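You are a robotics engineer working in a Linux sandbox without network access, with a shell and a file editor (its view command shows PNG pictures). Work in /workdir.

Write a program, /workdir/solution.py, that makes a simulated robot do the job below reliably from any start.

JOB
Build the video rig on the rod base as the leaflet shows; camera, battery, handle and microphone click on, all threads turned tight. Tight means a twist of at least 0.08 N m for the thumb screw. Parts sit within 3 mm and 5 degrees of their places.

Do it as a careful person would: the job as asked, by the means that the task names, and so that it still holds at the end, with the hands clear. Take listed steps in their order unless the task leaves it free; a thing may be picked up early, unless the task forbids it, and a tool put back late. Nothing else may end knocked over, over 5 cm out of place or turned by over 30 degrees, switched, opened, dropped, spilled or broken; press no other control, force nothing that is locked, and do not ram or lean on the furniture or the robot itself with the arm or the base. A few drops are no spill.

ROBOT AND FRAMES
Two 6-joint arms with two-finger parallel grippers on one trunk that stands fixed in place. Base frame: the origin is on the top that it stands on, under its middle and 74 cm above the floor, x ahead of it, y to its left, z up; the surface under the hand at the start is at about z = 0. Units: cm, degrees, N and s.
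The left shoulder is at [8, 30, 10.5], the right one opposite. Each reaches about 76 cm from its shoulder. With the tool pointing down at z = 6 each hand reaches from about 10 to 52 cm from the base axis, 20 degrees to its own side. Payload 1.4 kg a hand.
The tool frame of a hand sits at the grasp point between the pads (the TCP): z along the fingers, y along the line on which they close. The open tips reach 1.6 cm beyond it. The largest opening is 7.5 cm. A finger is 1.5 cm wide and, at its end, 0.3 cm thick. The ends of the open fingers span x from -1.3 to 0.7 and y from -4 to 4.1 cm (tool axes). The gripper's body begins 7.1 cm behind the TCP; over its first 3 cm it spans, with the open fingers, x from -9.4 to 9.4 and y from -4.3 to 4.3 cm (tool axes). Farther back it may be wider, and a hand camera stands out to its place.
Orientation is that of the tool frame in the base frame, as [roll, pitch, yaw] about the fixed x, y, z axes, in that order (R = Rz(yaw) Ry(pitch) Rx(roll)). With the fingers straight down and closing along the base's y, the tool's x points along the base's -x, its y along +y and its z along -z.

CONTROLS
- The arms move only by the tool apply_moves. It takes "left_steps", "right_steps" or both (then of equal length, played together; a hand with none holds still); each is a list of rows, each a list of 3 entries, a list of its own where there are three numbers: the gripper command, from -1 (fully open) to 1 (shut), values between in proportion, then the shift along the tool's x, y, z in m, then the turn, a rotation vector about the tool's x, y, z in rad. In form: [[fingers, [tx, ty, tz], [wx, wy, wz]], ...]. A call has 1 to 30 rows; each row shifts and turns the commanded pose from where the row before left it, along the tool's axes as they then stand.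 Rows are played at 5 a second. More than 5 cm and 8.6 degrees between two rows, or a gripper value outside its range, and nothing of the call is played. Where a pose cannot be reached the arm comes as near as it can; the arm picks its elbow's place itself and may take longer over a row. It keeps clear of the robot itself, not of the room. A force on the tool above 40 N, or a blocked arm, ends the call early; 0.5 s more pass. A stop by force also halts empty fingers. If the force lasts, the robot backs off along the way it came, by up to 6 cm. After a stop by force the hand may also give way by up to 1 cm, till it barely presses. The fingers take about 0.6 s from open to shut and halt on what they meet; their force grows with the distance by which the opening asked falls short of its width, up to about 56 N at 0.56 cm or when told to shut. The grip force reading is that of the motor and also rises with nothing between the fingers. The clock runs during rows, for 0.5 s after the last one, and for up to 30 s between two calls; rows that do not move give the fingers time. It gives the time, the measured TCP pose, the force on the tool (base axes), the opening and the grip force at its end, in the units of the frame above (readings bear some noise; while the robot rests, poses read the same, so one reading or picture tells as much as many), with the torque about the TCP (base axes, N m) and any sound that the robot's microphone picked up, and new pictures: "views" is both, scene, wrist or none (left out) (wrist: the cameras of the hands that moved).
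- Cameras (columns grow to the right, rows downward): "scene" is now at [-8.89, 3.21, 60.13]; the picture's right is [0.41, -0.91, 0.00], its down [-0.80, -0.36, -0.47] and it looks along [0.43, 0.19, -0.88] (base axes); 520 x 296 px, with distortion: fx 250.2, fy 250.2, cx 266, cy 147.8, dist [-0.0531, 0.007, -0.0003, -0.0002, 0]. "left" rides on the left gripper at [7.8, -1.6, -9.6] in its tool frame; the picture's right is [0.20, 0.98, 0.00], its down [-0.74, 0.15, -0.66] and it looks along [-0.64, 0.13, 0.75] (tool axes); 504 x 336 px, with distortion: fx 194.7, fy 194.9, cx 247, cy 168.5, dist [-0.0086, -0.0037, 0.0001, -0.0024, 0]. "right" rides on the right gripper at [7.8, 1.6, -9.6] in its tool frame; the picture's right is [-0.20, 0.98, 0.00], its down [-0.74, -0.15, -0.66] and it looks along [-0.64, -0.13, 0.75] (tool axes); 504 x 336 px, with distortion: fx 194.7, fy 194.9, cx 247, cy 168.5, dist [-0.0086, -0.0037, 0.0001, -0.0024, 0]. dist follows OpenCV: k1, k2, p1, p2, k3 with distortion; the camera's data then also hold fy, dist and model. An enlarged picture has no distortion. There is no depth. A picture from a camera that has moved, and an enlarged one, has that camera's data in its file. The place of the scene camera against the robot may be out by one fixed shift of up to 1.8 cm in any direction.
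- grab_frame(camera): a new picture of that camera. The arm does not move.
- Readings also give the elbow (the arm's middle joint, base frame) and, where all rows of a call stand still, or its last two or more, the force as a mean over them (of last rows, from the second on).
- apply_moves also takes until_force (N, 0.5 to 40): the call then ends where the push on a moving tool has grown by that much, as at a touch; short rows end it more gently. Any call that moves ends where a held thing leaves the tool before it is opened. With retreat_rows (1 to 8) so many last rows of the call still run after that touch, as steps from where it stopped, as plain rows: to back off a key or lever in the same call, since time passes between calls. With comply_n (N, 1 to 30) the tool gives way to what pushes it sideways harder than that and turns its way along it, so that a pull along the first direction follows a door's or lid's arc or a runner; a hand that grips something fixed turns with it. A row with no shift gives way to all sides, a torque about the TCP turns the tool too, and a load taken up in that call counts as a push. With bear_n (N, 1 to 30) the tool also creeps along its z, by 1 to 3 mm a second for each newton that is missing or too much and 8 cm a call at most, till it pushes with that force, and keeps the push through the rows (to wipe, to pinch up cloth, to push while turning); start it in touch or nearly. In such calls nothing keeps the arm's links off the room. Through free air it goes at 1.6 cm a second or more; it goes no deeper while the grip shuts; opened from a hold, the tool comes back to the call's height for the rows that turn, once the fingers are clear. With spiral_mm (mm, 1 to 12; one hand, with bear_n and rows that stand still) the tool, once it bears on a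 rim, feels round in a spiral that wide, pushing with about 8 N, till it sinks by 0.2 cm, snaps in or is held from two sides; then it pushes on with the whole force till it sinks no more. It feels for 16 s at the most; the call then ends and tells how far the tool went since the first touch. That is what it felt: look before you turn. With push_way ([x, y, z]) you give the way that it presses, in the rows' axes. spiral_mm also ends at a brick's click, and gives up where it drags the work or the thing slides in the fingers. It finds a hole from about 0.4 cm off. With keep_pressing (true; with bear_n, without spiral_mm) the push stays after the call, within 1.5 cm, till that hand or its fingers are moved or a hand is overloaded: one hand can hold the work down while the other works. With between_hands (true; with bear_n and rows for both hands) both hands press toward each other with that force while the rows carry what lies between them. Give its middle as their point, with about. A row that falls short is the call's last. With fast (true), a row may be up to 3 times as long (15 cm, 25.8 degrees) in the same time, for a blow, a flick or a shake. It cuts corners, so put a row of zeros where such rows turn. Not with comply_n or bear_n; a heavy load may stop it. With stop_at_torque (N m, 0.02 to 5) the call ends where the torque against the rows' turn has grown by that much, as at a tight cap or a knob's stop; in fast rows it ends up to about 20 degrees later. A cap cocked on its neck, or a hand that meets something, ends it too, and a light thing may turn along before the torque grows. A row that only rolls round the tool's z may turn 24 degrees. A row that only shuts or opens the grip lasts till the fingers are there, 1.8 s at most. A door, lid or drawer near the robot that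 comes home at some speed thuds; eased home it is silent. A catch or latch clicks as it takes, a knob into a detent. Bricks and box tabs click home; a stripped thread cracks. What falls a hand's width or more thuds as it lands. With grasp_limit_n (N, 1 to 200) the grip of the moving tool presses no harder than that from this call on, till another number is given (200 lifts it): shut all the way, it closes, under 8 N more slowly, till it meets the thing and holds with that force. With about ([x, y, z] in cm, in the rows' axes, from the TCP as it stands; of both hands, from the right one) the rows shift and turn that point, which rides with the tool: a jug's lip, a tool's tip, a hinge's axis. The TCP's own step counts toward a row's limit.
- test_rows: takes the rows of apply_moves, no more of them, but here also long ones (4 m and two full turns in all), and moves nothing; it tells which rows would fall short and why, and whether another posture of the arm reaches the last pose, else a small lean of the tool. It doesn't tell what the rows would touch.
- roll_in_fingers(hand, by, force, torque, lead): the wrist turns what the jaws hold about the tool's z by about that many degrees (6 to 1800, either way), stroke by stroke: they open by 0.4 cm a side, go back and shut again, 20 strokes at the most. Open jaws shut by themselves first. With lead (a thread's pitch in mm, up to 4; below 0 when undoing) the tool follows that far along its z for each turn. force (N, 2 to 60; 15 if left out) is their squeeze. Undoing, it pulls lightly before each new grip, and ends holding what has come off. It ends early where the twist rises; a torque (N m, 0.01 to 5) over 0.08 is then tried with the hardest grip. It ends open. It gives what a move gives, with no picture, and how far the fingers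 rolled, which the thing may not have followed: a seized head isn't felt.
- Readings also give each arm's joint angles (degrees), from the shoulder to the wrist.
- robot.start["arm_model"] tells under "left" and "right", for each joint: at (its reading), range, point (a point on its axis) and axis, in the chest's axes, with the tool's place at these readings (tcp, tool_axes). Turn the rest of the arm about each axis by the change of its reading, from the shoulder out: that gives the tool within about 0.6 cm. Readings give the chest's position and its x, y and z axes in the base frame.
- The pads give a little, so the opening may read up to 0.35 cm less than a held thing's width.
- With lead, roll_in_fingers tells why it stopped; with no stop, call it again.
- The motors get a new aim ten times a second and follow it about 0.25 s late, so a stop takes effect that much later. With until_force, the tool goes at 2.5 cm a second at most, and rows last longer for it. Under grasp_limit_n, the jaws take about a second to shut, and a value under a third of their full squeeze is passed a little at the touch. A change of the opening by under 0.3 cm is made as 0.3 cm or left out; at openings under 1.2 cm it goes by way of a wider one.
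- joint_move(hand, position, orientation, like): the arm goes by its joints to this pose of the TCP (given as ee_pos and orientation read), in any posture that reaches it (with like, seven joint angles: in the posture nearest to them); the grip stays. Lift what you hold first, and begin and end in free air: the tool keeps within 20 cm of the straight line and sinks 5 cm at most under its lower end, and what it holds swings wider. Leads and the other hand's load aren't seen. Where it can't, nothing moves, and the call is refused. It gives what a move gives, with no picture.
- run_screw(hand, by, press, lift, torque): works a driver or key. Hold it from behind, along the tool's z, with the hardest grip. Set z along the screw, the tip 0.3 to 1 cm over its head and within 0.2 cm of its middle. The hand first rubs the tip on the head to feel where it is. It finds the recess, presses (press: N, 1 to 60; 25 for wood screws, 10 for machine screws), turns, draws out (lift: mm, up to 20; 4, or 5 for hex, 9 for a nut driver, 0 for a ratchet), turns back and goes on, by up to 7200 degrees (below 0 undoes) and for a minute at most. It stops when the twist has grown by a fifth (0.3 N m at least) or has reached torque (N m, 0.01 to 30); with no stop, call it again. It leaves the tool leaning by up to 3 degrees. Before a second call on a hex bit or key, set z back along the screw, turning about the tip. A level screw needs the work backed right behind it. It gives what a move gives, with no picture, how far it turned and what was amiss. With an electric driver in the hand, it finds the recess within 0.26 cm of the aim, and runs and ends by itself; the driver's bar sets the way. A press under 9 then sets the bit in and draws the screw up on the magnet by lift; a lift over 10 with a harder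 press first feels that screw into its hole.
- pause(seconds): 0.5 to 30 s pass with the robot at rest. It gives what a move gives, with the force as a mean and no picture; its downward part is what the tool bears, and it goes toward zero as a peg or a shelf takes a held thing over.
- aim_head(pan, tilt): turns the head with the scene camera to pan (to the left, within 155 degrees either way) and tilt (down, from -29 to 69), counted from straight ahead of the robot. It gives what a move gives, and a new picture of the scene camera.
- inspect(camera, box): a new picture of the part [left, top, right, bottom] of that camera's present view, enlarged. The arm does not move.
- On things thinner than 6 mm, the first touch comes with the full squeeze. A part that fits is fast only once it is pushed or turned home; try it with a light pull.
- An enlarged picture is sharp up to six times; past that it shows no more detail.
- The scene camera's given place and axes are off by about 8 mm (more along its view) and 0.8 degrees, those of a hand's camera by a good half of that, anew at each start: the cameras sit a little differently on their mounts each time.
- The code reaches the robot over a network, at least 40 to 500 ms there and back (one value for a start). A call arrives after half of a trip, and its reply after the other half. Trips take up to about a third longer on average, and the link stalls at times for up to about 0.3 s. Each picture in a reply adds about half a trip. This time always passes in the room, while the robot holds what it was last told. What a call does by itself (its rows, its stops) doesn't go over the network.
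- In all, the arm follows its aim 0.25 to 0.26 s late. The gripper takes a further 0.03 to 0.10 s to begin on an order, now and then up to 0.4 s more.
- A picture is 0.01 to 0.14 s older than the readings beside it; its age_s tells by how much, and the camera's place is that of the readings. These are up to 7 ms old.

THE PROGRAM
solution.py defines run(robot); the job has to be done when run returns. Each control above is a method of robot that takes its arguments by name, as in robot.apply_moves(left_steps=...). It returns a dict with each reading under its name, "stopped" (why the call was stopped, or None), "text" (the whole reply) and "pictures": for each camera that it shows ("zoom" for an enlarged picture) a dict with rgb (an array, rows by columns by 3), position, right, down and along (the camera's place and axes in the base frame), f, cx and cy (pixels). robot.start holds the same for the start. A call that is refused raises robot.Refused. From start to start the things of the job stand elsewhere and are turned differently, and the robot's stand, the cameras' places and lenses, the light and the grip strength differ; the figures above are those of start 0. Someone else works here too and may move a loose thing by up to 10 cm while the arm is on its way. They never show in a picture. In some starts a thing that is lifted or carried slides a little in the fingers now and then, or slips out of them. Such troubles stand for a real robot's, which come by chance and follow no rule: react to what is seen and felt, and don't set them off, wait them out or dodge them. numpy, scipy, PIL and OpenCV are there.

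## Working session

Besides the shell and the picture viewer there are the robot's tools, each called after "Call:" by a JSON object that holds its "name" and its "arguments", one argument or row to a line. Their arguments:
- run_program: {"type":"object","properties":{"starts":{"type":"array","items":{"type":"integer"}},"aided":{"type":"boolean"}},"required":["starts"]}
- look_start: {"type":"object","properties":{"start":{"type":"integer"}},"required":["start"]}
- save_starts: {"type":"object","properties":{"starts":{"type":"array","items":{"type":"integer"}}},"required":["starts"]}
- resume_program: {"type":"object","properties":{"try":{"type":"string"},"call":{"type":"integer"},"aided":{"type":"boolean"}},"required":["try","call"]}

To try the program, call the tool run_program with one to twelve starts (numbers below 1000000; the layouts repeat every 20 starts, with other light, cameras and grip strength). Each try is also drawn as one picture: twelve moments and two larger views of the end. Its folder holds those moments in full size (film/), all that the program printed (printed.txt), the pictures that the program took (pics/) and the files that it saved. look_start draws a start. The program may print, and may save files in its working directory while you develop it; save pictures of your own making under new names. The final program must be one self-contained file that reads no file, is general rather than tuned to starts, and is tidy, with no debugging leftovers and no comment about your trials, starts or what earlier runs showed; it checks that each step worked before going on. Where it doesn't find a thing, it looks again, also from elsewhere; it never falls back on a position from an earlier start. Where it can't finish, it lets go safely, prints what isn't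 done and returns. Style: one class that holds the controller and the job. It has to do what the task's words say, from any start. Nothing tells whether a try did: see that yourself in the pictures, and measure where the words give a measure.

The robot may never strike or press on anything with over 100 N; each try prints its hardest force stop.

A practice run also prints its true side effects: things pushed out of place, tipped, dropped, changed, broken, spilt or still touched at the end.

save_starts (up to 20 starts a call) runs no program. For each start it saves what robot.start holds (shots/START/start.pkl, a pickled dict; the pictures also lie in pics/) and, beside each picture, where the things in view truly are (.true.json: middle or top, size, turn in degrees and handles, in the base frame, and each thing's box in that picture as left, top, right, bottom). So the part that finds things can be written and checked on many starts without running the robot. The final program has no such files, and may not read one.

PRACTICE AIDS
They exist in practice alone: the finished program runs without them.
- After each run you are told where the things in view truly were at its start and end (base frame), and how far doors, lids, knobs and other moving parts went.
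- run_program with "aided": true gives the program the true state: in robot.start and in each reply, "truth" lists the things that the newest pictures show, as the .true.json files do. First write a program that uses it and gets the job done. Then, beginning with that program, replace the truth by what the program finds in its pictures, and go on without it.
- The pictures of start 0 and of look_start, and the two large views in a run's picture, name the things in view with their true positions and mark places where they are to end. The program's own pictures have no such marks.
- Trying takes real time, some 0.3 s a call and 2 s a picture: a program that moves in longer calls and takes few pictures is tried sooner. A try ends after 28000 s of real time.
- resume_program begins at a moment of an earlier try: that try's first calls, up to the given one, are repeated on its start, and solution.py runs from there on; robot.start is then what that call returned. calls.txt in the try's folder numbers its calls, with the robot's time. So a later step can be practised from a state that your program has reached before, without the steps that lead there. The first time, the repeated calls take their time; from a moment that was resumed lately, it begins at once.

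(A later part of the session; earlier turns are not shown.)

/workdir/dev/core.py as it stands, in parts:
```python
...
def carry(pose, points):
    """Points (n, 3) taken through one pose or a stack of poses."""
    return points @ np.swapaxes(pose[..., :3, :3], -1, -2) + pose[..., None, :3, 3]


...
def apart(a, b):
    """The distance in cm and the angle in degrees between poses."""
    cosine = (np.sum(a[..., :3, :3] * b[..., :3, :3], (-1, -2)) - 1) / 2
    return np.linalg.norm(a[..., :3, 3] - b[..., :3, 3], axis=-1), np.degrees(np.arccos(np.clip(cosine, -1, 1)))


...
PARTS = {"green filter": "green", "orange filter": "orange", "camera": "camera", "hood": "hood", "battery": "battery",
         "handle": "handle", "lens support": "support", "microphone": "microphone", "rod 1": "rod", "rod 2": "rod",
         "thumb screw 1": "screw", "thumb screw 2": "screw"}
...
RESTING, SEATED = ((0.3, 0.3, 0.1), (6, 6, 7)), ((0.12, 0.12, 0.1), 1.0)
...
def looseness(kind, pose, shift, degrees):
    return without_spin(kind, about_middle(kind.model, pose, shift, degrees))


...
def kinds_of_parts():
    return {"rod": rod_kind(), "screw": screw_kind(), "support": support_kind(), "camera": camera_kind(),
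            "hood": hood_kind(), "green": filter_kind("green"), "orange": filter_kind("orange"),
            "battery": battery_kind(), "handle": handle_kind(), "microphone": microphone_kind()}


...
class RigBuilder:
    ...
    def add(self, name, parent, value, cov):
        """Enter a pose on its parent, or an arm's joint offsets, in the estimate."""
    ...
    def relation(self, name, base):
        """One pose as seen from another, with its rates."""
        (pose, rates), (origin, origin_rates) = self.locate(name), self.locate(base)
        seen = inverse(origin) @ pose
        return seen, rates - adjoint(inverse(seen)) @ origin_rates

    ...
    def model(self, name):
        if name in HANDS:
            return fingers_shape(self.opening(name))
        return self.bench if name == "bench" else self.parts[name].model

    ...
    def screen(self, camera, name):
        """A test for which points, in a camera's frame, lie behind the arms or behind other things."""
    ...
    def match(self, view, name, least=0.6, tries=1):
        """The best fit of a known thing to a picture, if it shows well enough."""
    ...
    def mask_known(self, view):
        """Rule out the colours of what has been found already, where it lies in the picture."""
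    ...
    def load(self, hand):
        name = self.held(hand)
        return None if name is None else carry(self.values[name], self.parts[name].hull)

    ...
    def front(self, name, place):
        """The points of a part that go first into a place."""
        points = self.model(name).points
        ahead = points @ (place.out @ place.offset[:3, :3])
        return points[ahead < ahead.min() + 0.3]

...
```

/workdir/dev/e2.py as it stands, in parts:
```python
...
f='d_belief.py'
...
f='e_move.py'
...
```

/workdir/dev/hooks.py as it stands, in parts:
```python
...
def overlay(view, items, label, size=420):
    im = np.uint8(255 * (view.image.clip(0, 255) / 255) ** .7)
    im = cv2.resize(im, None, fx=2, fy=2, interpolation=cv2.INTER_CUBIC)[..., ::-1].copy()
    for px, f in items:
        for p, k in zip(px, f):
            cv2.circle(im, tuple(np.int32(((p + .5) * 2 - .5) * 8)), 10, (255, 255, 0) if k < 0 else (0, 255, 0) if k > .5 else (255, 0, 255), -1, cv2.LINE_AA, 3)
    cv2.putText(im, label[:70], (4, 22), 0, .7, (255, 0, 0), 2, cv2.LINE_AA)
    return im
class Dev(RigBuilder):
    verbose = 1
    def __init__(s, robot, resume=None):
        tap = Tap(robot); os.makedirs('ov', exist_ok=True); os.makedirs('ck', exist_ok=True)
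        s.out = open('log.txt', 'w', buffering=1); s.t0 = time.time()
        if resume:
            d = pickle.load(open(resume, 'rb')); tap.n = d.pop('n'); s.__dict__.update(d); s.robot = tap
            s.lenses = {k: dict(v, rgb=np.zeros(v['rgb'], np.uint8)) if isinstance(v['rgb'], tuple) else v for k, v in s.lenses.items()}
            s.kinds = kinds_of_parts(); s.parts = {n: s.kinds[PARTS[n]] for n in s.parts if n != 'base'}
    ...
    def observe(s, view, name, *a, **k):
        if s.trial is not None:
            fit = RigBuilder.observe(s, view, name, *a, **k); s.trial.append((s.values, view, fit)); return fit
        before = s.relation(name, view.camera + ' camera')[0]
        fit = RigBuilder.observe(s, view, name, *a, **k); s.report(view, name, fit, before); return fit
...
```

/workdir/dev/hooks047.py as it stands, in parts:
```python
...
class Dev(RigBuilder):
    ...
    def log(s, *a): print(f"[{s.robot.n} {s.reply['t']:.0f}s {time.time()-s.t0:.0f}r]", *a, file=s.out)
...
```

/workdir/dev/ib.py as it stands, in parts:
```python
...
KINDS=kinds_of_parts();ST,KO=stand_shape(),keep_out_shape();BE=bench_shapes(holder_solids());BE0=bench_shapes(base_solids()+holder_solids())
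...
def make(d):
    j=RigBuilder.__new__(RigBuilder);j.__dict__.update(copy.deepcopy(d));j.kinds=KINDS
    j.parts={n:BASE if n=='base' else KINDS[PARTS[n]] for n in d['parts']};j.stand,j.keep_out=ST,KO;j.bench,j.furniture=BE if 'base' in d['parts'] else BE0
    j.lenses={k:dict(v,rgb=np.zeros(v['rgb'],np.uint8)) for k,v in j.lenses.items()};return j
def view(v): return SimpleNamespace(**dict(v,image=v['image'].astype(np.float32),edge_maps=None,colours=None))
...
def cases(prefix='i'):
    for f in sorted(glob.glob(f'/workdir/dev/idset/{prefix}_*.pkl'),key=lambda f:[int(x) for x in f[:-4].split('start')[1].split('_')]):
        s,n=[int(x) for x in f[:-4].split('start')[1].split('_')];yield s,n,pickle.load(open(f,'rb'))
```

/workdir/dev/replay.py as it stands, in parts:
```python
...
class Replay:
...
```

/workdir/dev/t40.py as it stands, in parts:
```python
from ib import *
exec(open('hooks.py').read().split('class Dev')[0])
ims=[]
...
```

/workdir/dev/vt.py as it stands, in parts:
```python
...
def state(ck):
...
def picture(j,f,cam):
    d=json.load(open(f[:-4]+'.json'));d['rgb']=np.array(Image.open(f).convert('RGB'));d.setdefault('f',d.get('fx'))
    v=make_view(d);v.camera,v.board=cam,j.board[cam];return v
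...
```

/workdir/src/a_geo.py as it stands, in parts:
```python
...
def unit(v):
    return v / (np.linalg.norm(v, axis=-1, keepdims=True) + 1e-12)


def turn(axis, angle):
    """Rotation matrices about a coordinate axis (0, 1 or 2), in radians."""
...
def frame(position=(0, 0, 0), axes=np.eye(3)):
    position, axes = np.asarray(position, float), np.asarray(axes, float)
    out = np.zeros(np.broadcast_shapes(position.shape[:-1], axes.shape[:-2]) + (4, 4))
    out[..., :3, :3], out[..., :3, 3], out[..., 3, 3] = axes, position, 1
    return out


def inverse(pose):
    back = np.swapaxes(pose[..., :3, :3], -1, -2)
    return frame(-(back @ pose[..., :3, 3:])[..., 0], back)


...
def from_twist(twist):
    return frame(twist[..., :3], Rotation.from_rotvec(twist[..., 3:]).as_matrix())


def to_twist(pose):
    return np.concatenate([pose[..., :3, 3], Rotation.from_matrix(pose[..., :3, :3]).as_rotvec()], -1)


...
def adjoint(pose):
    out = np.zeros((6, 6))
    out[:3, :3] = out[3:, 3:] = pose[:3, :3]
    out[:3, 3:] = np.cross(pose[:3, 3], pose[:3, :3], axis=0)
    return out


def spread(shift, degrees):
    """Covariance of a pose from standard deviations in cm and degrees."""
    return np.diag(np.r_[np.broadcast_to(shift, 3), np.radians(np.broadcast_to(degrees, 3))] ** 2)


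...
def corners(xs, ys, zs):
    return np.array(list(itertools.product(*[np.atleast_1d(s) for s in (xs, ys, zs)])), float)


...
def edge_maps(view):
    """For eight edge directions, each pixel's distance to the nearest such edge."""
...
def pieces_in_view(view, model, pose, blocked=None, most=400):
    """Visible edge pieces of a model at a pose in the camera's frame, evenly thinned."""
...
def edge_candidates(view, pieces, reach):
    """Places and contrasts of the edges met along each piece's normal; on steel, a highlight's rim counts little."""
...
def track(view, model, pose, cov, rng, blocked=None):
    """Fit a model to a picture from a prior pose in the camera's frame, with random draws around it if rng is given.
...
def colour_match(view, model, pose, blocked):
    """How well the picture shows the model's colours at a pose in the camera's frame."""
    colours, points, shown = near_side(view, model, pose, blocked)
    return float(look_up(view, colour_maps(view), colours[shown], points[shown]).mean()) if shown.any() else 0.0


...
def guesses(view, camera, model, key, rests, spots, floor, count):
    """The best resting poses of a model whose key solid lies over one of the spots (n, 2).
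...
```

View /tmp/o.png

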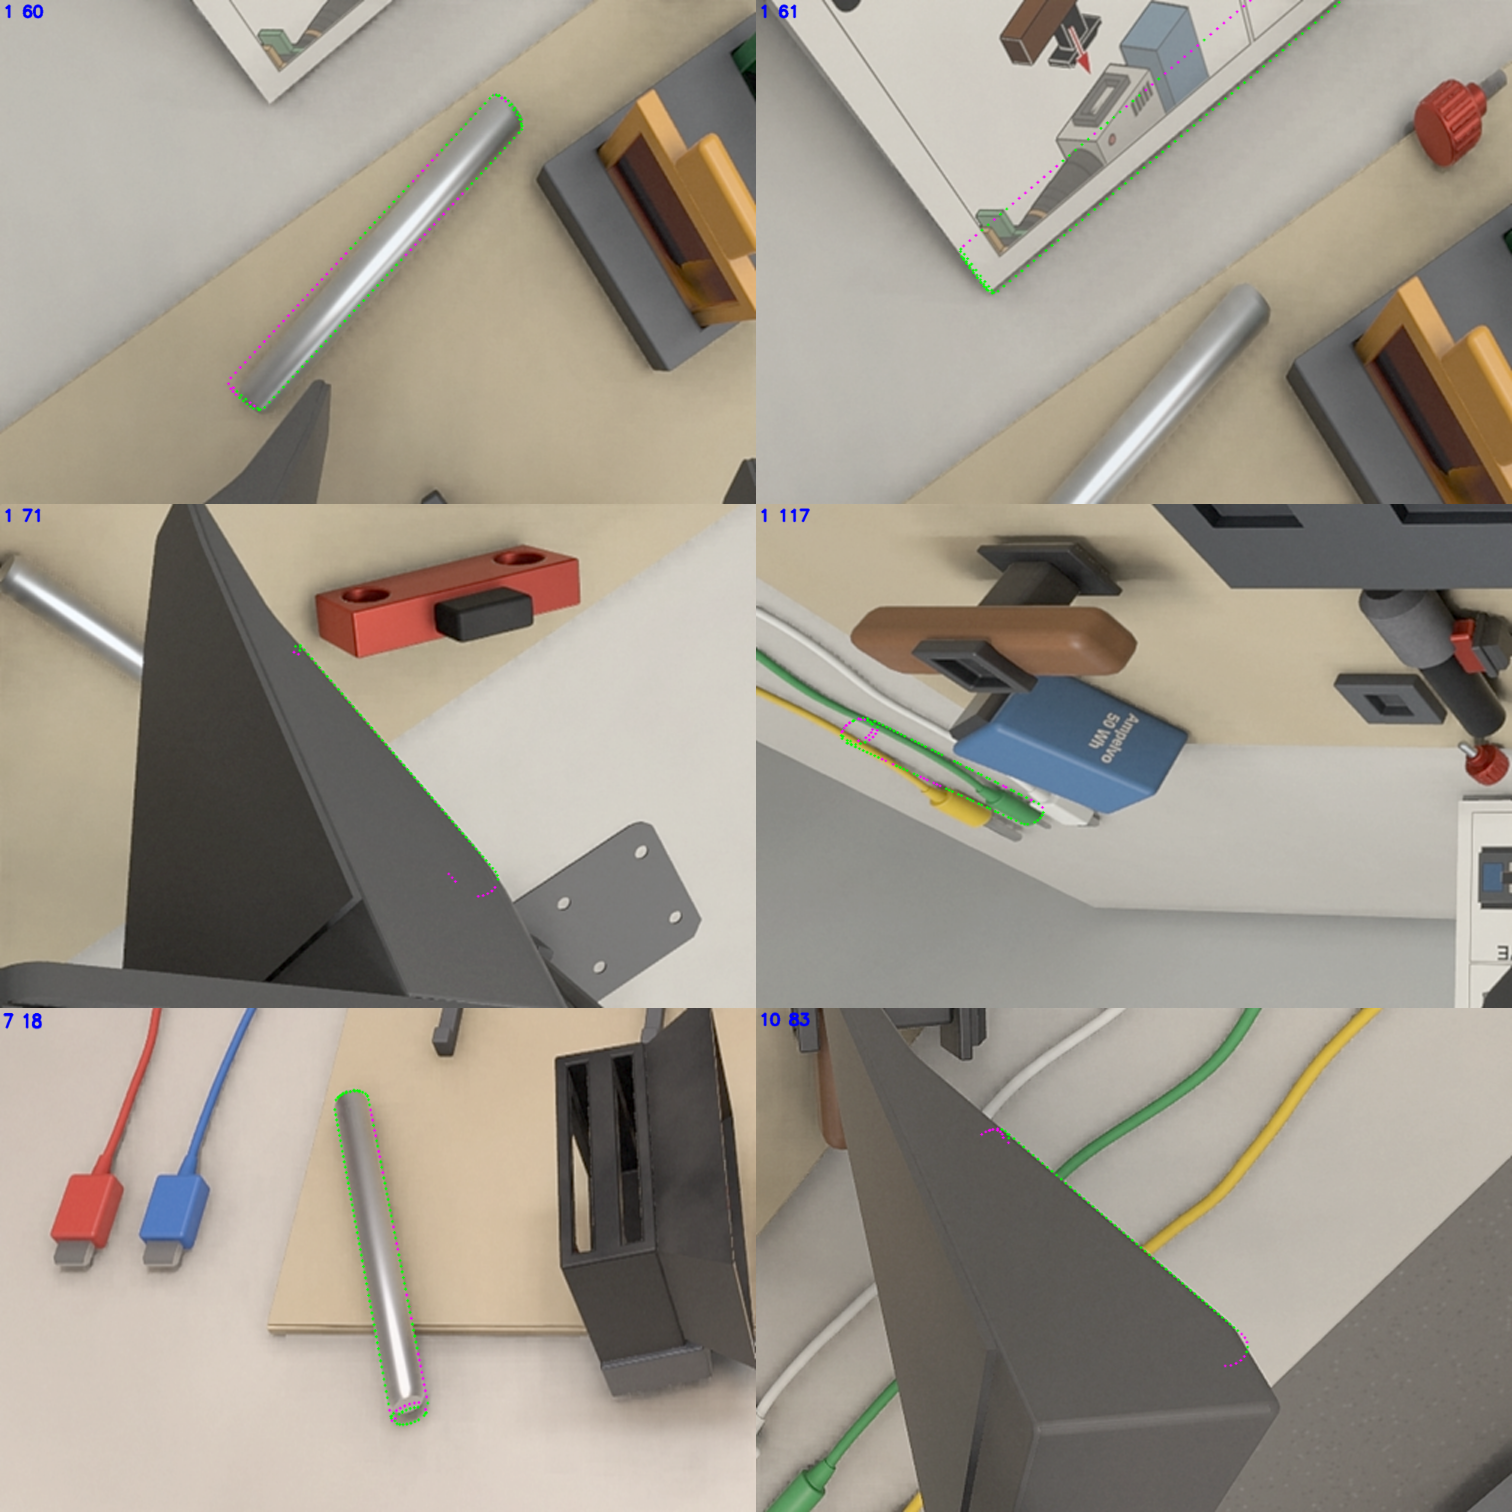

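```bash
cd /workdir/dev; cat > t41.py <<'EOF'
from ib import *
for s,n,(st,v,name,near,reach,ok,pose) in cases():
    if (s,n) not in ((1,60),): continue
    im=v['image'].astype(np.float32)
    for c in ((200,225),(260,160)):
        nrm=unit(np.array([1,.86]));al=nrm[::-1]*[1,-1]
        t=np.arange(-24,25)
        p=np.mean([cv2.remap(im,(np.array(c)+k*al+t[:,None]*nrm)[None].astype(np.float32),None,cv2.INTER_LINEAR)[0] for k in range(-2,3)],0)
        print(p.mean(1).round().astype(int));print((100*np.log((p[:,0]+25)/(p[:,2]+25))).round().astype(int))
EOF
python3 t41.py
```

```text
[121 120 118 117 115 113 110 106 102  99  96  95  96  99 100 100 101 101 101 102 101 102 105 112 124 137 148 150 143 133 124 127 150 171 162 128  99  88  86  85  86  86
  83  85  88  91  93  95  96]
[29 29 29 29 29 29 28 28 28 27 26 25 22 18 14 12 10  8  7  6  5  4  3  2  1  0  0  1  1  1  0 -2 -4 -4 -4 -2  2  8 13 17 20 23 26 26 27 27 27 27 28]
[130 128 127 125 122 118 113 107 102  99 104 115 118 119 120 122 122 124 128 133 143 163 200 231 239 239 239 239 234 207 177 181 196 184 148 118 104 100 101 104 104 102
 103 106 108 110 111 113 115]
[29 30 29 29 29 28 28 29 28 26 22 17 13 10  8  7  6  5  3  2  1 -1 -2 -4 -5 -5 -5 -4 -2 -1  0 -1 -1  0  2  8 13 18 21 24 26 28 28 28 28 28 28 28 29]
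```

```bash
cd /workdir/dev; cat > t41.py <<'EOF'
from ib import *
exec(open('hooks.py').read().split('class Dev')[0])
for s,n,(st,v,name,near,reach,ok,pose) in cases():
    if (s,n) not in ((1,60),): continue
    j=make(st);v=view(v);kind=KINDS['rod'];eye=j.pose(v.camera+' camera');j.mask_known(v);bl=j.screen(v.camera,name)
    for yaw in (.14,.16,.18):
      for x in (17.9,18.0,18.1):
        p=frame((x,29.4,1.55),turn(2,yaw))
        fit=track(v,kind.model,inverse(eye)@p,looseness(kind,p,*RESTING),None,bl)
        print(yaw,x,round(fit.share,2),round(fit.support),to_twist(eye@fit.pose),colour_match(v,kind.model,fit.pose,bl))
    steps=np.arange(-3,3.1,.3)
    for sc,p in guesses(v,eye,kind.model,0,kind.rests,corners(steps,steps,0)[:,:2]+near[:2],j.surface_height,10): print(sc,to_twist(p))
    e=edge_maps(v).min(0)==0;im=v.image[...,::-1].copy();im[e]=(0,0,255);cv2.imwrite('/tmp/o.png',cv2.resize(im,None,fx=2,fy=2).astype(np.uint8))
EOF
python3 t41.py
```

```text
0.14 17.9 0.64 78 [18.16 29.42  1.49  0.06  0.    0.2 ] 0.6192548871040344
0.14 18.0 0.68 106 [18.14 29.38  1.56  0.09  0.01  0.2 ] 0.630738377571106
0.14 18.1 0.68 106 [18.14 29.38  1.56  0.09  0.01  0.2 ] 0.6292566657066345
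0.16 17.9 0.68 105 [18.13 29.44  1.54  0.05  0.    0.2 ] 0.6239362955093384
0.16 18.0 0.68 108 [18.14 29.43  1.53  0.05  0.    0.2 ] 0.6293440461158752
0.16 18.1 0.67 104 [18.14 29.39  1.55  0.08  0.01  0.2 ] 0.6289214491844177
0.18 17.9 0.65 91 [18.13 29.43  1.52  0.06  0.01  0.2 ] 0.6358792185783386
0.18 18.0 0.64 82 [18.15 29.4   1.5   0.08  0.01  0.2 ] 0.6297013163566589
0.18 18.1 0.68 108 [18.14 29.43  1.53  0.06  0.    0.2 ] 0.6304771900177002
0.4260223350619916 [18.   29.6   1.55 -0.   -0.   -2.88]
0.4017203520047548 [18.   29.6   1.55  0.    0.    0.26]
0.18728311711456366 [18.   26.9   1.55  0.    0.    3.14]
0.15182582566429934 [17.1  31.7   1.55 -0.   -0.   -2.49]
0.1366183002161429 [17.7  31.1   1.55  0.    0.    0.65]
0.09654779791341526 [19.5  27.2   1.55  0.    0.   -0.13]
0.09630256809824912 [17.1  30.2   1.55  0.    0.    3.01]
0.07235962782978678 [18.9  27.5   1.55  0.    0.    2.75]
0.05743519354294802 [18.6  30.2   1.55  0.    0.   -0.26]
0.0537547543354758 [19.5  26.6   1.55  0.    0.    1.96]
```

View /tmp/o.png

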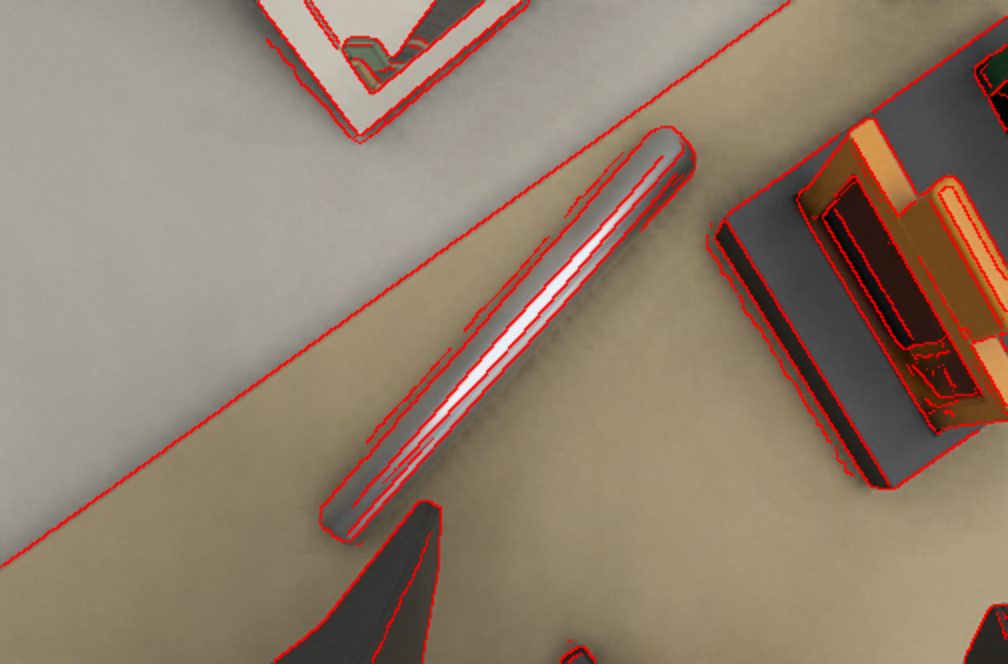

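```bash
cd /workdir/dev; cat > t41.py <<'EOF'
from ib import *
exec(open('hooks.py').read().split('class Dev')[0])
for s,n,(st,v,name,near,reach,ok,pose) in cases():
    if (s,n) not in ((1,60),): continue
    j=make(st);v=view(v);kind=KINDS['rod'];eye=j.pose(v.camera+' camera');j.mask_known(v);bl=j.screen(v.camera,name)
    ims=[]
    for p,play in ((frame((18.14,29.4,1.55),turn(2,.2)),None),(frame((18.14,29.4,1.55),turn(2,.2)),((.3,.3,.1),(1,1,7)))):
        seen=inverse(eye)@p
        if play: fit=track(v,kind.model,seen,looseness(kind,p,*play),None,bl);seen=fit.pose;print(fit.share,fit.support,to_twist(eye@seen))
        pc=pieces_in_view(v,kind.model,seen,bl);place,con=edge_candidates(v,pc,8)
        if not play:
          for k in range(5,len(pc.at),9): print(pc.pixel[k].round(),pc.normal[k].round(1),(con[k]*9).round().astype(int))
        ims.append(overlay(v,[(pc.pixel,np.ones(len(pc.at)))],'')[80:600,250:750])
    cv2.imwrite('/tmp/o.png',cv2.resize(np.hstack(ims),None,fx=1.5,fy=1.5))
EOF
python3 t41.py
```

```text
[181. 264.] [0.7 0.7] [0 0 0 0 9 0 0 0 9 0 0 0 0 0 0 0 0]
[208. 234.] [0.7 0.7] [2 0 0 9 0 0 0 7 0 0 0 0 0 0 0 0 0]
[236. 204.] [0.7 0.7] [4 0 0 3 0 0 0 8 0 0 0 0 0 0 0 0 1]
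[264. 174.] [0.7 0.7] [3 0 0 3 0 0 7 0 0 0 0 0 0 0 1 0 0]
[292. 143.] [0.7 0.7] [0 0 6 0 0 0 8 0 0 0 0 0 0 1 0 0 0]
[321. 112.] [0.7 0.7] [0 0 0 0 0 7 0 0 0 8 0 0 0 0 0 0 0]
[168. 265.] [-0.6  0.8] [0 0 0 0 0 0 0 2 0 0 0 9 0 0 0 1 0]
[171. 232.] [-0.7 -0.7] [0 0 5 0 0 0 2 0 0 0 0 0 0 0 0 0 0]
[199. 201.] [-0.7 -0.7] [0 0 0 7 0 0 0 2 0 0 0 0 0 0 0 0 0]
[227. 170.] [-0.7 -0.7] [0 0 0 6 0 0 0 0 1 0 0 1 0 0 0 0 0]
[256. 139.] [-0.7 -0.7] [0 0 0 0 8 0 0 4 0 0 0 0 0 0 0 0 0]
[285. 107.] [-0.7 -0.7] [0 0 0 0 0 6 0 0 0 1 0 0 0 0 0 0 0]
[314.  75.] [-0.7 -0.7] [0 0 0 0 0 0 9 0 0 3 0 0 0 0 1 0 0]
[166. 266.] [-0.6  0.8] [0 0 0 0 0 0 0 0 0 9 0 0 0 1 0 0 0]
[168. 267.] [-0.5  0.9] [0 0 0 0 0 0 0 0 0 0 9 0 0 0 0 0 0]
[345.  70.] [ 0.8 -0.6] [0 0 0 0 0 0 9 0 0 0 0 0 0 0 0 0 0]
0.6694818026106367 103.29239939634903 [18.12 29.51  1.48  0.01  0.    0.19]
```

View /tmp/o.png

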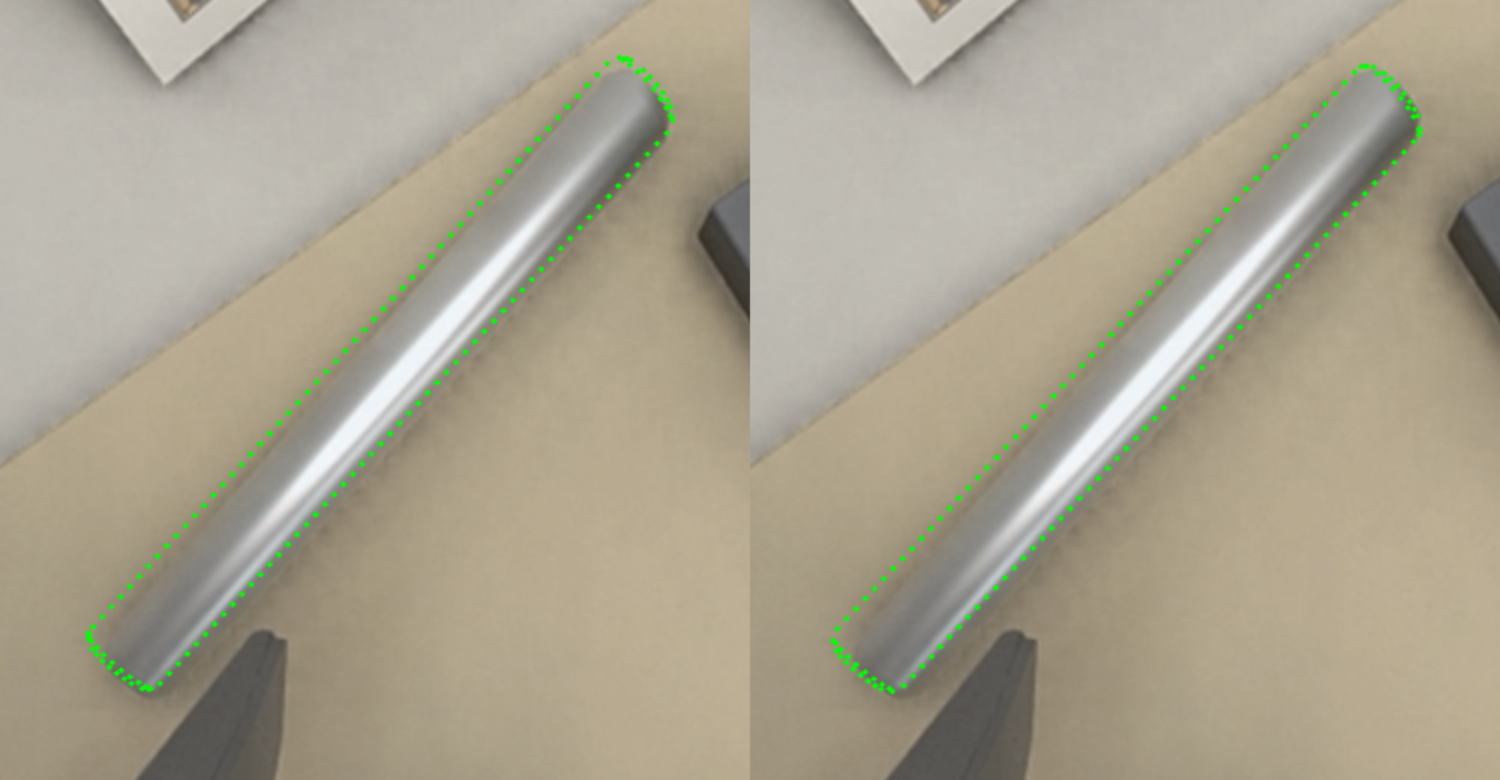

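```bash
cd /workdir/dev; cat st.py; cat > t42.py <<'EOF'
from core import *
import glob,pickle,re,os
np.set_printoptions(suppress=True,linewidth=170,precision=2)
for run in sorted(glob.glob('/workdir/runs/047_*')):
    L=open(run+'/log.txt').read().split('\n');name=None
    for k,l in enumerate(L):
        m=re.match(r'\[(\d+) .*\] PUT (rod \d) (\w+) (\w+ rod)',l)
        if m: name,hand,step=m[2],m[3],m[4];first=True;tries=0;continue
        if 'PUT' in l or 'PICK' in l: name=None
        m=re.match(r'\[(\d+) .*advance to 4.85 got ([\d.]+)',l)
        if m and name:
            n=int(m[1]);c=max(int(os.path.basename(f)[:-4]) for f in glob.glob(run+'/ck/*.pkl') if int(os.path.basename(f)[:-4])<n)
            d=pickle.load(open(f'{run}/ck/{c}.pkl','rb'));T=d['values'][name];ax=T[:3,1];front=carry(T,np.array([[0,-7,0.]]))[0]
            at=T[:3,3]-ax*((T[:3,3]-[0,0,1.1])@ax)
            print(run[-7:],n,step,hand,'got',m[2],'pad y %.2f z %.2f'%(at[1],at[2]),'front',front,'yaw %.1f pitch %.0f'%(np.degrees(ax[1]),np.degrees(np.arcsin(ax[2]))))
EOF
python3 t42.py
```

```text
import re,sys,glob,collections
D={'rod':5.5,'screw':.9,'support':7,'camera':.6,'hood':3.8,'green':7,'orange':7,'battery':.6,'handle':.6,'microphone':.6}
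out=collections.defaultdict(list)
for f in sorted(glob.glob(f'/workdir/runs/{sys.argv[1]}_*/log.txt')):
    s=f.split('start')[1].split('/')[0];cur=None
    for l in open(f):
        m=re.match(r'\[(\d+) .*\] PUT (.*) (left|right) (.*?) \[',l)
        if m:
            k=next(k for k in D if k in m[2]);cur=None
            if m[4]!='None': cur=[s,m[1],0,0,[]];out[k].append(cur)
        m=re.search(r'advance to ([-\d.]+) got ([-\d.]+)',l)
        if m and cur:
            a,g=float(m[1]),float(m[2])
            if abs(a-(D[k]-.65))<.006: cur[2]+=1;cur[4].append(round(D[k]-g,2))
            elif g>a+.6 and a>=0: cur[3]+=1
for k,v in out.items(): print(k,' '.join(f'{c[0]}:{c[2]}'+(f's{c[3]}' if c[3] else '')+f'({c[4][-1] if c[4] else ""})' for c in v))
_start0 80 far rod left got 4.98 pad y -0.02 z 1.03 front [8.32 0.04 0.95] yaw -0.4 pitch 1
_start0 121 near rod left got 5.17 pad y 0.05 z 1.39 front [-8.51  0.03  2.45] yaw 0.2 pitch -7
_start1 95 far rod left got 4.85 pad y 0.02 z 1.05 front [ 8.58 -0.01  0.99] yaw 0.2 pitch 0
start10 113 far rod left got 4.93 pad y 0.00 z 1.26 front [-8.59 -0.06  2.31] yaw 0.4 pitch -7
start11 85 far rod left got 5.02 pad y 0.03 z 0.55 front [-7.99  0.04  2.79] yaw -0.1 pitch -16
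start11 189 near rod left got 5.19 pad y 0.03 z 1.12 front [-8.47  0.04  1.05] yaw -0.1 pitch 0
start12 116 far rod left got 4.76 pad y -0.00 z 1.13 front [-8.78  0.02  1.21] yaw -0.1 pitch -1
start12 157 near rod left got 5.38 pad y -0.00 z 0.94 front [-9.6  -0.04 -2.06] yaw 0.2 pitch 17
start12 164 near rod left got 5.22 pad y -0.01 z 0.90 front [-9.57 -0.07 -2.18] yaw 0.4 pitch 18
start12 179 near rod left got 5.34 pad y -0.02 z 0.86 front [-9.52 -0.11 -2.33] yaw 0.5 pitch 18
start12 187 near rod left got 5.39 pad y -0.02 z 0.83 front [-9.48 -0.14 -2.51] yaw 0.6 pitch 19
start12 194 near rod left got 5.37 pad y -0.03 z 0.80 front [-9.38 -0.19 -2.74] yaw 0.9 pitch 20
start12 212 near rod left got 5.34 pad y -0.05 z 0.75 front [-9.17 -0.31 -3.22] yaw 1.5 pitch 23
start12 221 near rod left got 5.30 pad y -0.05 z 0.73 front [-9.05 -0.36 -3.48] yaw 1.7 pitch 25
start12 232 near rod left got 5.67 pad y -0.06 z 0.71 front [-8.89 -0.43 -3.85] yaw 2.1 pitch 27
start12 243 near rod left got 6.10 pad y -0.06 z 0.69 front [-8.75 -0.44 -4.1 ] yaw 2.1 pitch 28
start12 275 near rod left got 5.31 pad y -0.05 z 0.76 front [-9.33 -0.18 -2.8 ] yaw 0.7 pitch 21
start12 282 near rod left got 5.34 pad y -0.05 z 0.75 front [-9.23 -0.22 -3.06] yaw 1.0 pitch 22
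start12 302 near rod left got 5.49 pad y -0.06 z 0.71 front [-8.96 -0.35 -3.63] yaw 1.6 pitch 25
start12 313 near rod left got 5.77 pad y -0.06 z 0.69 front [-8.84 -0.4  -3.89] yaw 1.9 pitch 27
_start2 81 far rod left got 5.18 pad y 0.03 z 1.19 front [-8.57  0.03  2.23] yaw 0.0 pitch -7
_start2 132 near rod left got 4.83 pad y 0.02 z 0.94 front [8.49 0.03 0.93] yaw -0.1 pitch 0
_start4 112 far rod left got 4.86 pad y 0.03 z 1.00 front [-10.23   0.06   1.04] yaw -0.2 pitch -0
_start4 155 near rod left got 5.02 pad y 0.03 z 1.30 front [-8.68  0.03  2.42] yaw -0.0 pitch -7
_start5 78 far rod left got 5.01 pad y -0.07 z 1.31 front [8.49 0.   1.16] yaw -0.5 pitch 1
_start5 222 near rod left got 4.87 pad y 0.03 z 1.43 front [-8.42  0.05  2.52] yaw -0.2 pitch -7
_start6 86 far rod left got 5.46 pad y -0.03 z 1.10 front [-8.66 -0.19  1.9 ] yaw 1.0 pitch -5
_start6 97 far rod left got 5.41 pad y -0.05 z 1.08 front [-8.65 -0.24  1.96] yaw 1.3 pitch -6
_start6 117 far rod left got 5.33 pad y -0.02 z 1.24 front [-8.56 -0.08  2.53] yaw 0.4 pitch -9
_start6 126 far rod left got 5.04 pad y -0.02 z 1.20 front [-8.62 -0.13  2.23] yaw 0.7 pitch -7
_start6 204 near rod left got 5.00 pad y 0.02 z 1.11 front [-8.57  0.05  1.23] yaw -0.2 pitch -1
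_start7 113 far rod left got 5.45 pad y -0.01 z 1.28 front [-8.35 -0.13  3.35] yaw 0.8 pitch -14
_start7 123 far rod left got 5.33 pad y 0.00 z 1.27 front [-8.4  -0.08  3.33] yaw 0.5 pitch -14
_start7 139 far rod left got 4.79 pad y -0.00 z 1.29 front [-8.36 -0.11  3.37] yaw 0.7 pitch -14
_start7 203 near rod left got 5.08 pad y 0.04 z 1.10 front [-8.42  0.01  1.09] yaw 0.2 pitch 0
_start8 117 far rod right got 5.36 pad y -0.02 z 0.88 front [ 9.91  0.01 -0.43] yaw -0.2 pitch 7
_start8 127 far rod right got 5.47 pad y -0.02 z 0.87 front [ 9.93  0.03 -0.41] yaw -0.3 pitch 7
_start8 136 far rod right got 5.13 pad y -0.02 z 0.86 front [ 9.95  0.04 -0.42] yaw -0.4 pitch 7
_start8 180 near rod left got 5.05 pad y 0.03 z 1.27 front [-8.55  0.03  1.27] yaw -0.0 pitch 0
_start9 105 far rod left got 5.10 pad y 0.03 z 1.19 front [-8.57  0.01  2.21] yaw 0.2 pitch -7
_start9 157 near rod right got 5.04 pad y -0.02 z 1.16 front [ 8.11 -0.03 -1.03] yaw 0.0 pitch 15
```

```bash
cd /workdir/dev; cat > t42.py <<'EOF'
from core import *
import glob,pickle,re,os,collections
np.set_printoptions(suppress=True,linewidth=170,precision=2)
D={'screw':.9,'support':7,'camera':.6,'hood':3.8,'green':7,'orange':7,'battery':.6,'handle':.6,'microphone':.6}
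K=kinds_of_parts();out=collections.defaultdict(list)
for run in sorted(glob.glob('/workdir/runs/047_*')):
    L=open(run+'/log.txt').read().split('\n');name=None
    for k,l in enumerate(L):
        m=re.match(r'\[(\d+) .*\] PUT (.*) (left|right) (.*?) \[',l)
        if m: name=m[2] if m[4]!='None' and 'rod' not in m[2] else None;continue
        m=re.match(r'\[(\d+) .*advance to ([-\d.]+) got ([-\d.]+)',l)
        if m and name and abs(float(m[2])-(D[PARTS[name]]-.65))<.006:
            n=int(m[1]);c=max(int(os.path.basename(f)[:-4]) for f in glob.glob(run+'/ck/*.pkl') if int(os.path.basename(f)[:-4])<n)
            d=pickle.load(open(f'{run}/ck/{c}.pkl','rb'));T=d['values'][name];mv=d['move']
            kind=K[PARTS[name]];G=mv.turn@kind.grasps[mv.which] if mv.which<len(kind.grasps) else None
            g=inverse(T);cands=(kind.spins[:,None]@kind.grasps).reshape(-1,4,4);dd,aa=apart(cands,g);G=cands[(dd+aa/10).argmin()]
            tw=to_twist(T@G)
            out[PARTS[name]].append(f'{run[-2:]}:{n} d{D[PARTS[name]]-float(m[3]):.2f} y{tw[1]:.2f} rx{np.degrees(tw[3]):.1f} rz{np.degrees(tw[5]):.1f} c{np.abs(G[:3,1]).argmax()}')
for k,v in out.items():
    print(k);print('   '+' | '.join(v))
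EOF
python3 t42.py
```

```text
screw
   t0:230 d0.36 y-0.01 rx-0.2 rz0.0 c0 | t0:387 d0.35 y0.01 rx0.3 rz0.0 c0 | 11:292 d0.44 y0.02 rx0.3 rz0.0 c1 | 11:457 d0.47 y-0.02 rx-1.0 rz0.0 c1 | t2:235 d0.44 y0.01 rx-0.0 rz0.0 c0 | t2:386 d0.41 y0.00 rx0.0 rz0.0 c1 | t4:222 d-0.17 y-0.01 rx0.1 rz0.0 c1 | t4:231 d-0.18 y-0.01 rx0.0 rz0.0 c1 | t4:240 d0.31 y-0.01 rx0.0 rz0.0 c1 | t4:418 d0.31 y-0.01 rx-0.2 rz0.0 c0 | t5:287 d-0.15 y-0.02 rx0.1 rz0.0 c0 | t5:294 d-0.16 y-0.02 rx0.1 rz0.0 c0 | t5:312 d0.41 y0.00 rx0.3 rz-0.0 c0 | t5:470 d0.43 y-0.00 rx0.3 rz-0.0 c1 | t6:273 d0.37 y-0.02 rx-0.1 rz0.0 c0 | t6:414 d0.37 y0.00 rx0.4 rz0.0 c1 | t8:249 d0.47 y0.01 rx-0.1 rz0.0 c0 | t8:441 d0.37 y0.02 rx0.2 rz-0.0 c1 | t9:222 d0.43 y-0.02 rx-0.4 rz-0.0 c1 | t9:346 d0.44 y0.02 rx0.8 rz-0.0 c0
support
   t0:510 d0.67 y-0.02 rx-0.9 rz-0.1 c1 | 11:555 d0.52 y-0.01 rx-1.0 rz-0.3 c1 | t2:488 d0.48 y-0.01 rx-0.9 rz-0.4 c1 | t4:508 d0.52 y0.00 rx-0.8 rz-0.3 c1 | t5:563 d0.70 y-0.00 rx-0.6 rz-0.4 c1 | t6:508 d0.40 y-0.00 rx-1.0 rz-0.6 c1 | t8:534 d0.46 y-0.00 rx0.2 rz0.2 c1 | t9:436 d0.52 y-0.01 rx-1.0 rz-0.4 c1
camera
   t0:579 d0.41 y0.01 rx-0.5 rz-0.0 c0 | 11:641 d0.41 y0.00 rx0.2 rz0.1 c0 | t2:586 d0.43 y0.00 rx-0.3 rz-0.2 c0 | t4:644 d0.41 y-0.02 rx-0.2 rz0.1 c0 | t5:739 d0.28 y-0.01 rx0.2 rz0.0 c0 | t6:622 d0.44 y-0.01 rx0.0 rz0.1 c0 | t8:627 d0.36 y-0.00 rx0.1 rz-0.1 c0 | t9:507 d0.43 y0.01 rx0.2 rz-0.2 c0
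hood
   t0:631 d0.31 y0.02 rx0.3 rz0.0 c1 | 11:696 d0.09 y0.01 rx0.1 rz-0.2 c1 | 11:707 d0.09 y0.02 rx-0.1 rz-0.2 c1 | 11:724 d0.08 y0.02 rx-0.6 rz-0.1 c1 | 11:735 d0.47 y0.03 rx-0.5 rz-0.3 c1 | t2:641 d0.28 y0.02 rx0.6 rz-0.2 c1 | t2:651 d0.51 y0.02 rx0.6 rz-0.2 c1 | t4:723 d0.56 y0.03 rx0.4 rz-0.3 c1 | t5:795 d0.41 y0.03 rx0.1 rz-0.1 c1 | t6:680 d0.17 y0.01 rx0.6 rz-0.1 c1 | t6:691 d0.36 y0.02 rx0.2 rz-0.2 c1 | t8:703 d0.46 y0.06 rx-0.2 rz-0.5 c1 | t9:656 d0.08 y0.03 rx0.1 rz-0.3 c1 | t9:665 d0.00 y0.03 rx-0.1 rz-0.4 c1 | t9:682 d0.62 y0.03 rx-0.4 rz-0.2 c1
green
   t0:683 d0.56 y0.07 rx0.1 rz-0.6 c1 | 11:780 d0.56 y0.02 rx-0.2 rz-0.6 c1 | t2:696 d0.61 y0.06 rx0.1 rz-0.8 c1 | t4:767 d0.60 y0.04 rx0.1 rz-0.7 c1 | t5:847 d0.60 y0.04 rx0.3 rz-1.0 c1 | t6:734 d0.54 y-0.01 rx-0.4 rz-0.7 c1 | t8:753 d0.23 y0.06 rx0.1 rz-0.9 c1 | t8:763 d0.30 y0.06 rx0.2 rz-0.7 c1 | t8:940 d0.38 y-0.00 rx-0.2 rz-0.8 c1 | t8:1048 d0.69 y0.00 rx-0.6 rz-0.4 c1 | t9:728 d0.68 y0.04 rx0.1 rz-0.8 c1
orange
   t0:727 d0.59 y0.04 rx-0.1 rz-0.7 c1 | 11:825 d0.31 y0.04 rx0.2 rz-0.9 c1 | 11:1000 d0.73 y0.06 rx0.3 rz-0.9 c1 | t2:740 d0.68 y0.06 rx0.1 rz-0.8 c1 | t4:811 d0.62 y0.05 rx0.1 rz-0.8 c1 | t5:890 d0.56 y0.04 rx0.2 rz-1.0 c1 | t6:781 d0.77 y0.03 rx-0.2 rz-0.7 c1 | t8:1093 d0.30 y0.05 rx0.2 rz-0.6 c1 | t8:1268 d0.39 y0.05 rx0.3 rz-0.5 c1 | t8:1365 d0.39 y0.03 rx0.2 rz-0.3 c1 | t8:1533 d0.64 y0.04 rx-0.2 rz0.3 c0 | t9:769 d0.28 y0.06 rx0.3 rz-0.8 c1 | t9:778 d0.64 y0.06 rx0.2 rz-0.8 c1
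battery
   t0:772 d0.47 y0.03 rx-0.0 rz0.1 c0 | 11:1046 d0.14 y-0.01 rx0.6 rz0.5 c0 | 11:1053 d0.52 y-0.00 rx0.5 rz0.5 c0 | t2:810 d0.51 y0.01 rx0.2 rz0.3 c0 | t4:856 d0.45 y0.01 rx0.0 rz-0.3 c0 | t5:962 d0.51 y-0.02 rx0.2 rz0.2 c1 | t6:851 d0.54 y-0.01 rx-0.1 rz0.1 c0 | t8:1700 d0.43 y-0.00 rx0.0 rz0.4 c0 | t9:873 d0.17 y-0.00 rx-0.0 rz0.4 c1
handle
   t0:854 d0.43 y0.02 rx-0.3 rz-0.2 c0 | 11:1111 d0.37 y0.00 rx0.3 rz0.0 c2 | t2:863 d0.37 y-0.01 rx0.6 rz0.4 c2 | t4:931 d0.41 y0.02 rx0.1 rz-0.5 c0 | t5:1014 d0.41 y0.01 rx0.6 rz0.0 c0 | t6:933 d0.42 y-0.01 rx0.3 rz-0.5 c0 | t8:1756 d0.44 y0.01 rx-0.6 rz0.1 c0 | t9:956 d0.37 y0.01 rx-0.2 rz-0.4 c0
microphone
   t0:932 d0.37 y0.02 rx0.3 rz-0.2 c2 | 11:1188 d0.38 y-0.01 rx-0.8 rz0.2 c0 | t2:944 d0.38 y0.03 rx0.5 rz-0.4 c2 | t4:1009 d0.39 y-0.04 rx-1.7 rz1.0 c0 | t5:1097 d0.38 y-0.08 rx-3.2 rz1.9 c0 | t6:1018 d0.38 y0.02 rx-0.1 rz-0.4 c2 | t8:1829 d0.30 y0.01 rx1.8 rz0.7 c2 | t9:1016 d0.43 y-0.02 rx-1.7 rz0.8 c0
```

```bash
cd /workdir/dev; cat > t43.py <<'EOF'
from vt import *
import glob,re,os
from replay import Replay
exec(open('hooks.py').read().split('class Dev')[0])
ims=[]
for run in sorted(glob.glob('/workdir/runs/047_*')):
    L=open(run+'/log.txt').read().split('\n');name=None;R=None
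    for k,l in enumerate(L):
        m=re.match(r'\[(\d+) .*\] PUT (.*) (left|right) (.*?) \[',l)
        if m: name=m[2] if m[4]!='None' and sys.argv[1] in m[2] else None;hand=m[3];continue
        m=re.match(r'\[(\d+) .*see scene:(.*?) share',l)
        if m and name==m[2] and 'settle' in ''.join(L[k-14:k]):
            n=int(m[1]);R=R or Replay(os.path.basename(run)+'/',0) if False else R or Replay(os.path.basename(run),0)
            if R.dir!=run: continue
            c=min(int(os.path.basename(f)[:-4]) for f in glob.glob(run+'/ck/*.pkl') if int(os.path.basename(f)[:-4])>=n)
            out=f'{run[-2:]} {n} {c}'
            for cam,p in ((hand,n-1),('scene',n)):
                j=state(f'{run}/ck/{c}.pkl');v=picture(j,R.pic[p],cam);T=j.values[name]
                cands=(j.parts[name].spins[:,None]@j.parts[name].grasps).reshape(-1,4,4);dd,aa=apart(cands,inverse(T));G=cands[(dd+aa/10).argmin()]
                tw=to_twist(T@G)*[1,0,1,0,1,0];T0=from_twist(tw)@inverse(G)
                j.add(name,hand,T0,adjoint(G)@spread([.05,.15,.05],[2,.5,2])@adjoint(G).T);j.cov*=1e-3;j.cov[j.slots[name],j.slots[name]]*=1e3
                fit=j.observe(v,name);tw=to_twist(j.values[name]@G);f=carry(j.values[name],j.front(name,j.move.to))
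                out+=f' | {cam} y{tw[1]:.2f} rx{np.degrees(tw[3]):.1f} rz{np.degrees(tw[5]):.1f} front y {f[:,1].mean():.2f}'
                if fit and len(ims)<4: ims.append(cv2.resize(overlay(v,[(pieces_in_view(v,j.model(name),j.relation(hand,cam+' camera')[0]@T0,j.screen(cam,name)).pixel,np.ones(999))],''),(1008,640)))
            print(out);name=None
cv2.imwrite('/tmp/o.png',np.vstack([np.hstack(ims[:2]),np.hstack(ims[2:])]))
EOF
python3 t43.py filter
```

```text
t0 679 679 | left y0.05 rx-0.1 rz-0.6 front y 0.02 | scene y0.09 rx0.4 rz-0.6 front y -0.01
t0 723 723 | left y0.02 rx-0.4 rz-0.5 front y 0.03 | scene y0.07 rx0.4 rz-0.8 front y -0.05
11 777 777 | left y0.03 rx-0.0 rz-0.7 front y -0.02 | scene y-0.03 rx-0.7 rz0.3 front y 0.09
11 822 822 | left y0.03 rx0.1 rz-0.9 front y -0.05 | scene y0.02 rx0.3 rz-0.8 front y -0.09
11 997 997 | left y0.05 rx0.2 rz-0.9 front y -0.04 | scene y0.05 rx0.3 rz-0.7 front y -0.04
t2 693 693 | left y0.04 rx-0.1 rz-0.7 front y 0.01 | scene y0.07 rx0.3 rz-0.9 front y -0.04
t2 738 738 | left y0.04 rx-0.1 rz-0.7 front y 0.00 | scene y0.11 rx0.3 rz-1.0 front y -0.00
t4 765 765 | left y0.03 rx-0.0 rz-0.6 front y -0.01 | scene y0.07 rx0.3 rz-0.8 front y -0.03
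t4 808 808 | left y0.04 rx0.0 rz-0.7 front y -0.02 | scene y0.07 rx0.3 rz-0.8 front y -0.03
t5 843 843 | left y0.03 rx0.2 rz-0.9 front y -0.07 | scene y0.07 rx0.5 rz-1.1 front y -0.09
t5 887 887 | left y0.02 rx-0.1 rz-0.8 front y -0.03 | scene y0.07 rx0.3 rz-0.9 front y -0.05
t6 731 731 | left y-0.00 rx-0.3 rz-0.8 front y -0.01 | scene y-0.05 rx-0.7 rz0.4 front y 0.08
t6 775 775 | left y0.02 rx-0.2 rz-0.8 front y -0.01 | scene y0.01 rx-0.4 rz-0.2 front y 0.05
t8 750 750 | left y0.07 rx0.3 rz-0.9 front y -0.04 | scene y0.05 rx0.2 rz-0.0 front y 0.01
t8 946 946 | left y0.02 rx-0.1 rz-0.6 front y -0.01 | scene y0.00 rx-0.0 rz-0.1 front y -0.00
t8 1045 1045 | left y0.00 rx-0.5 rz-0.3 front y 0.01 | scene y0.03 rx-0.8 rz-0.6 front y 0.02
t8 1090 1090 | left y0.03 rx0.1 rz-0.6 front y -0.02 | scene y0.04 rx0.3 rz-0.6 front y -0.04
t8 1264 1264 | left y0.05 rx0.2 rz-0.6 front y -0.02 | scene y0.03 rx0.3 rz-0.2 front y -0.02
t8 1362 1362 | left y0.02 rx0.0 rz-0.4 front y -0.01 | scene y0.01 rx0.3 rz-0.0 front y -0.04
t8 1528 1528 | left y0.08 rx1.0 rz0.7 front y 0.07 | scene y-0.02 rx-0.8 rz1.0 front y 0.17
t9 725 725 | left y0.05 rx0.3 rz-0.9 front y -0.06 | scene y-0.02 rx-0.6 rz0.4 front y 0.10
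t9 767 767 | left y0.04 rx0.2 rz-0.8 front y -0.05 | scene y0.06 rx0.3 rz-0.8 front y -0.05
```

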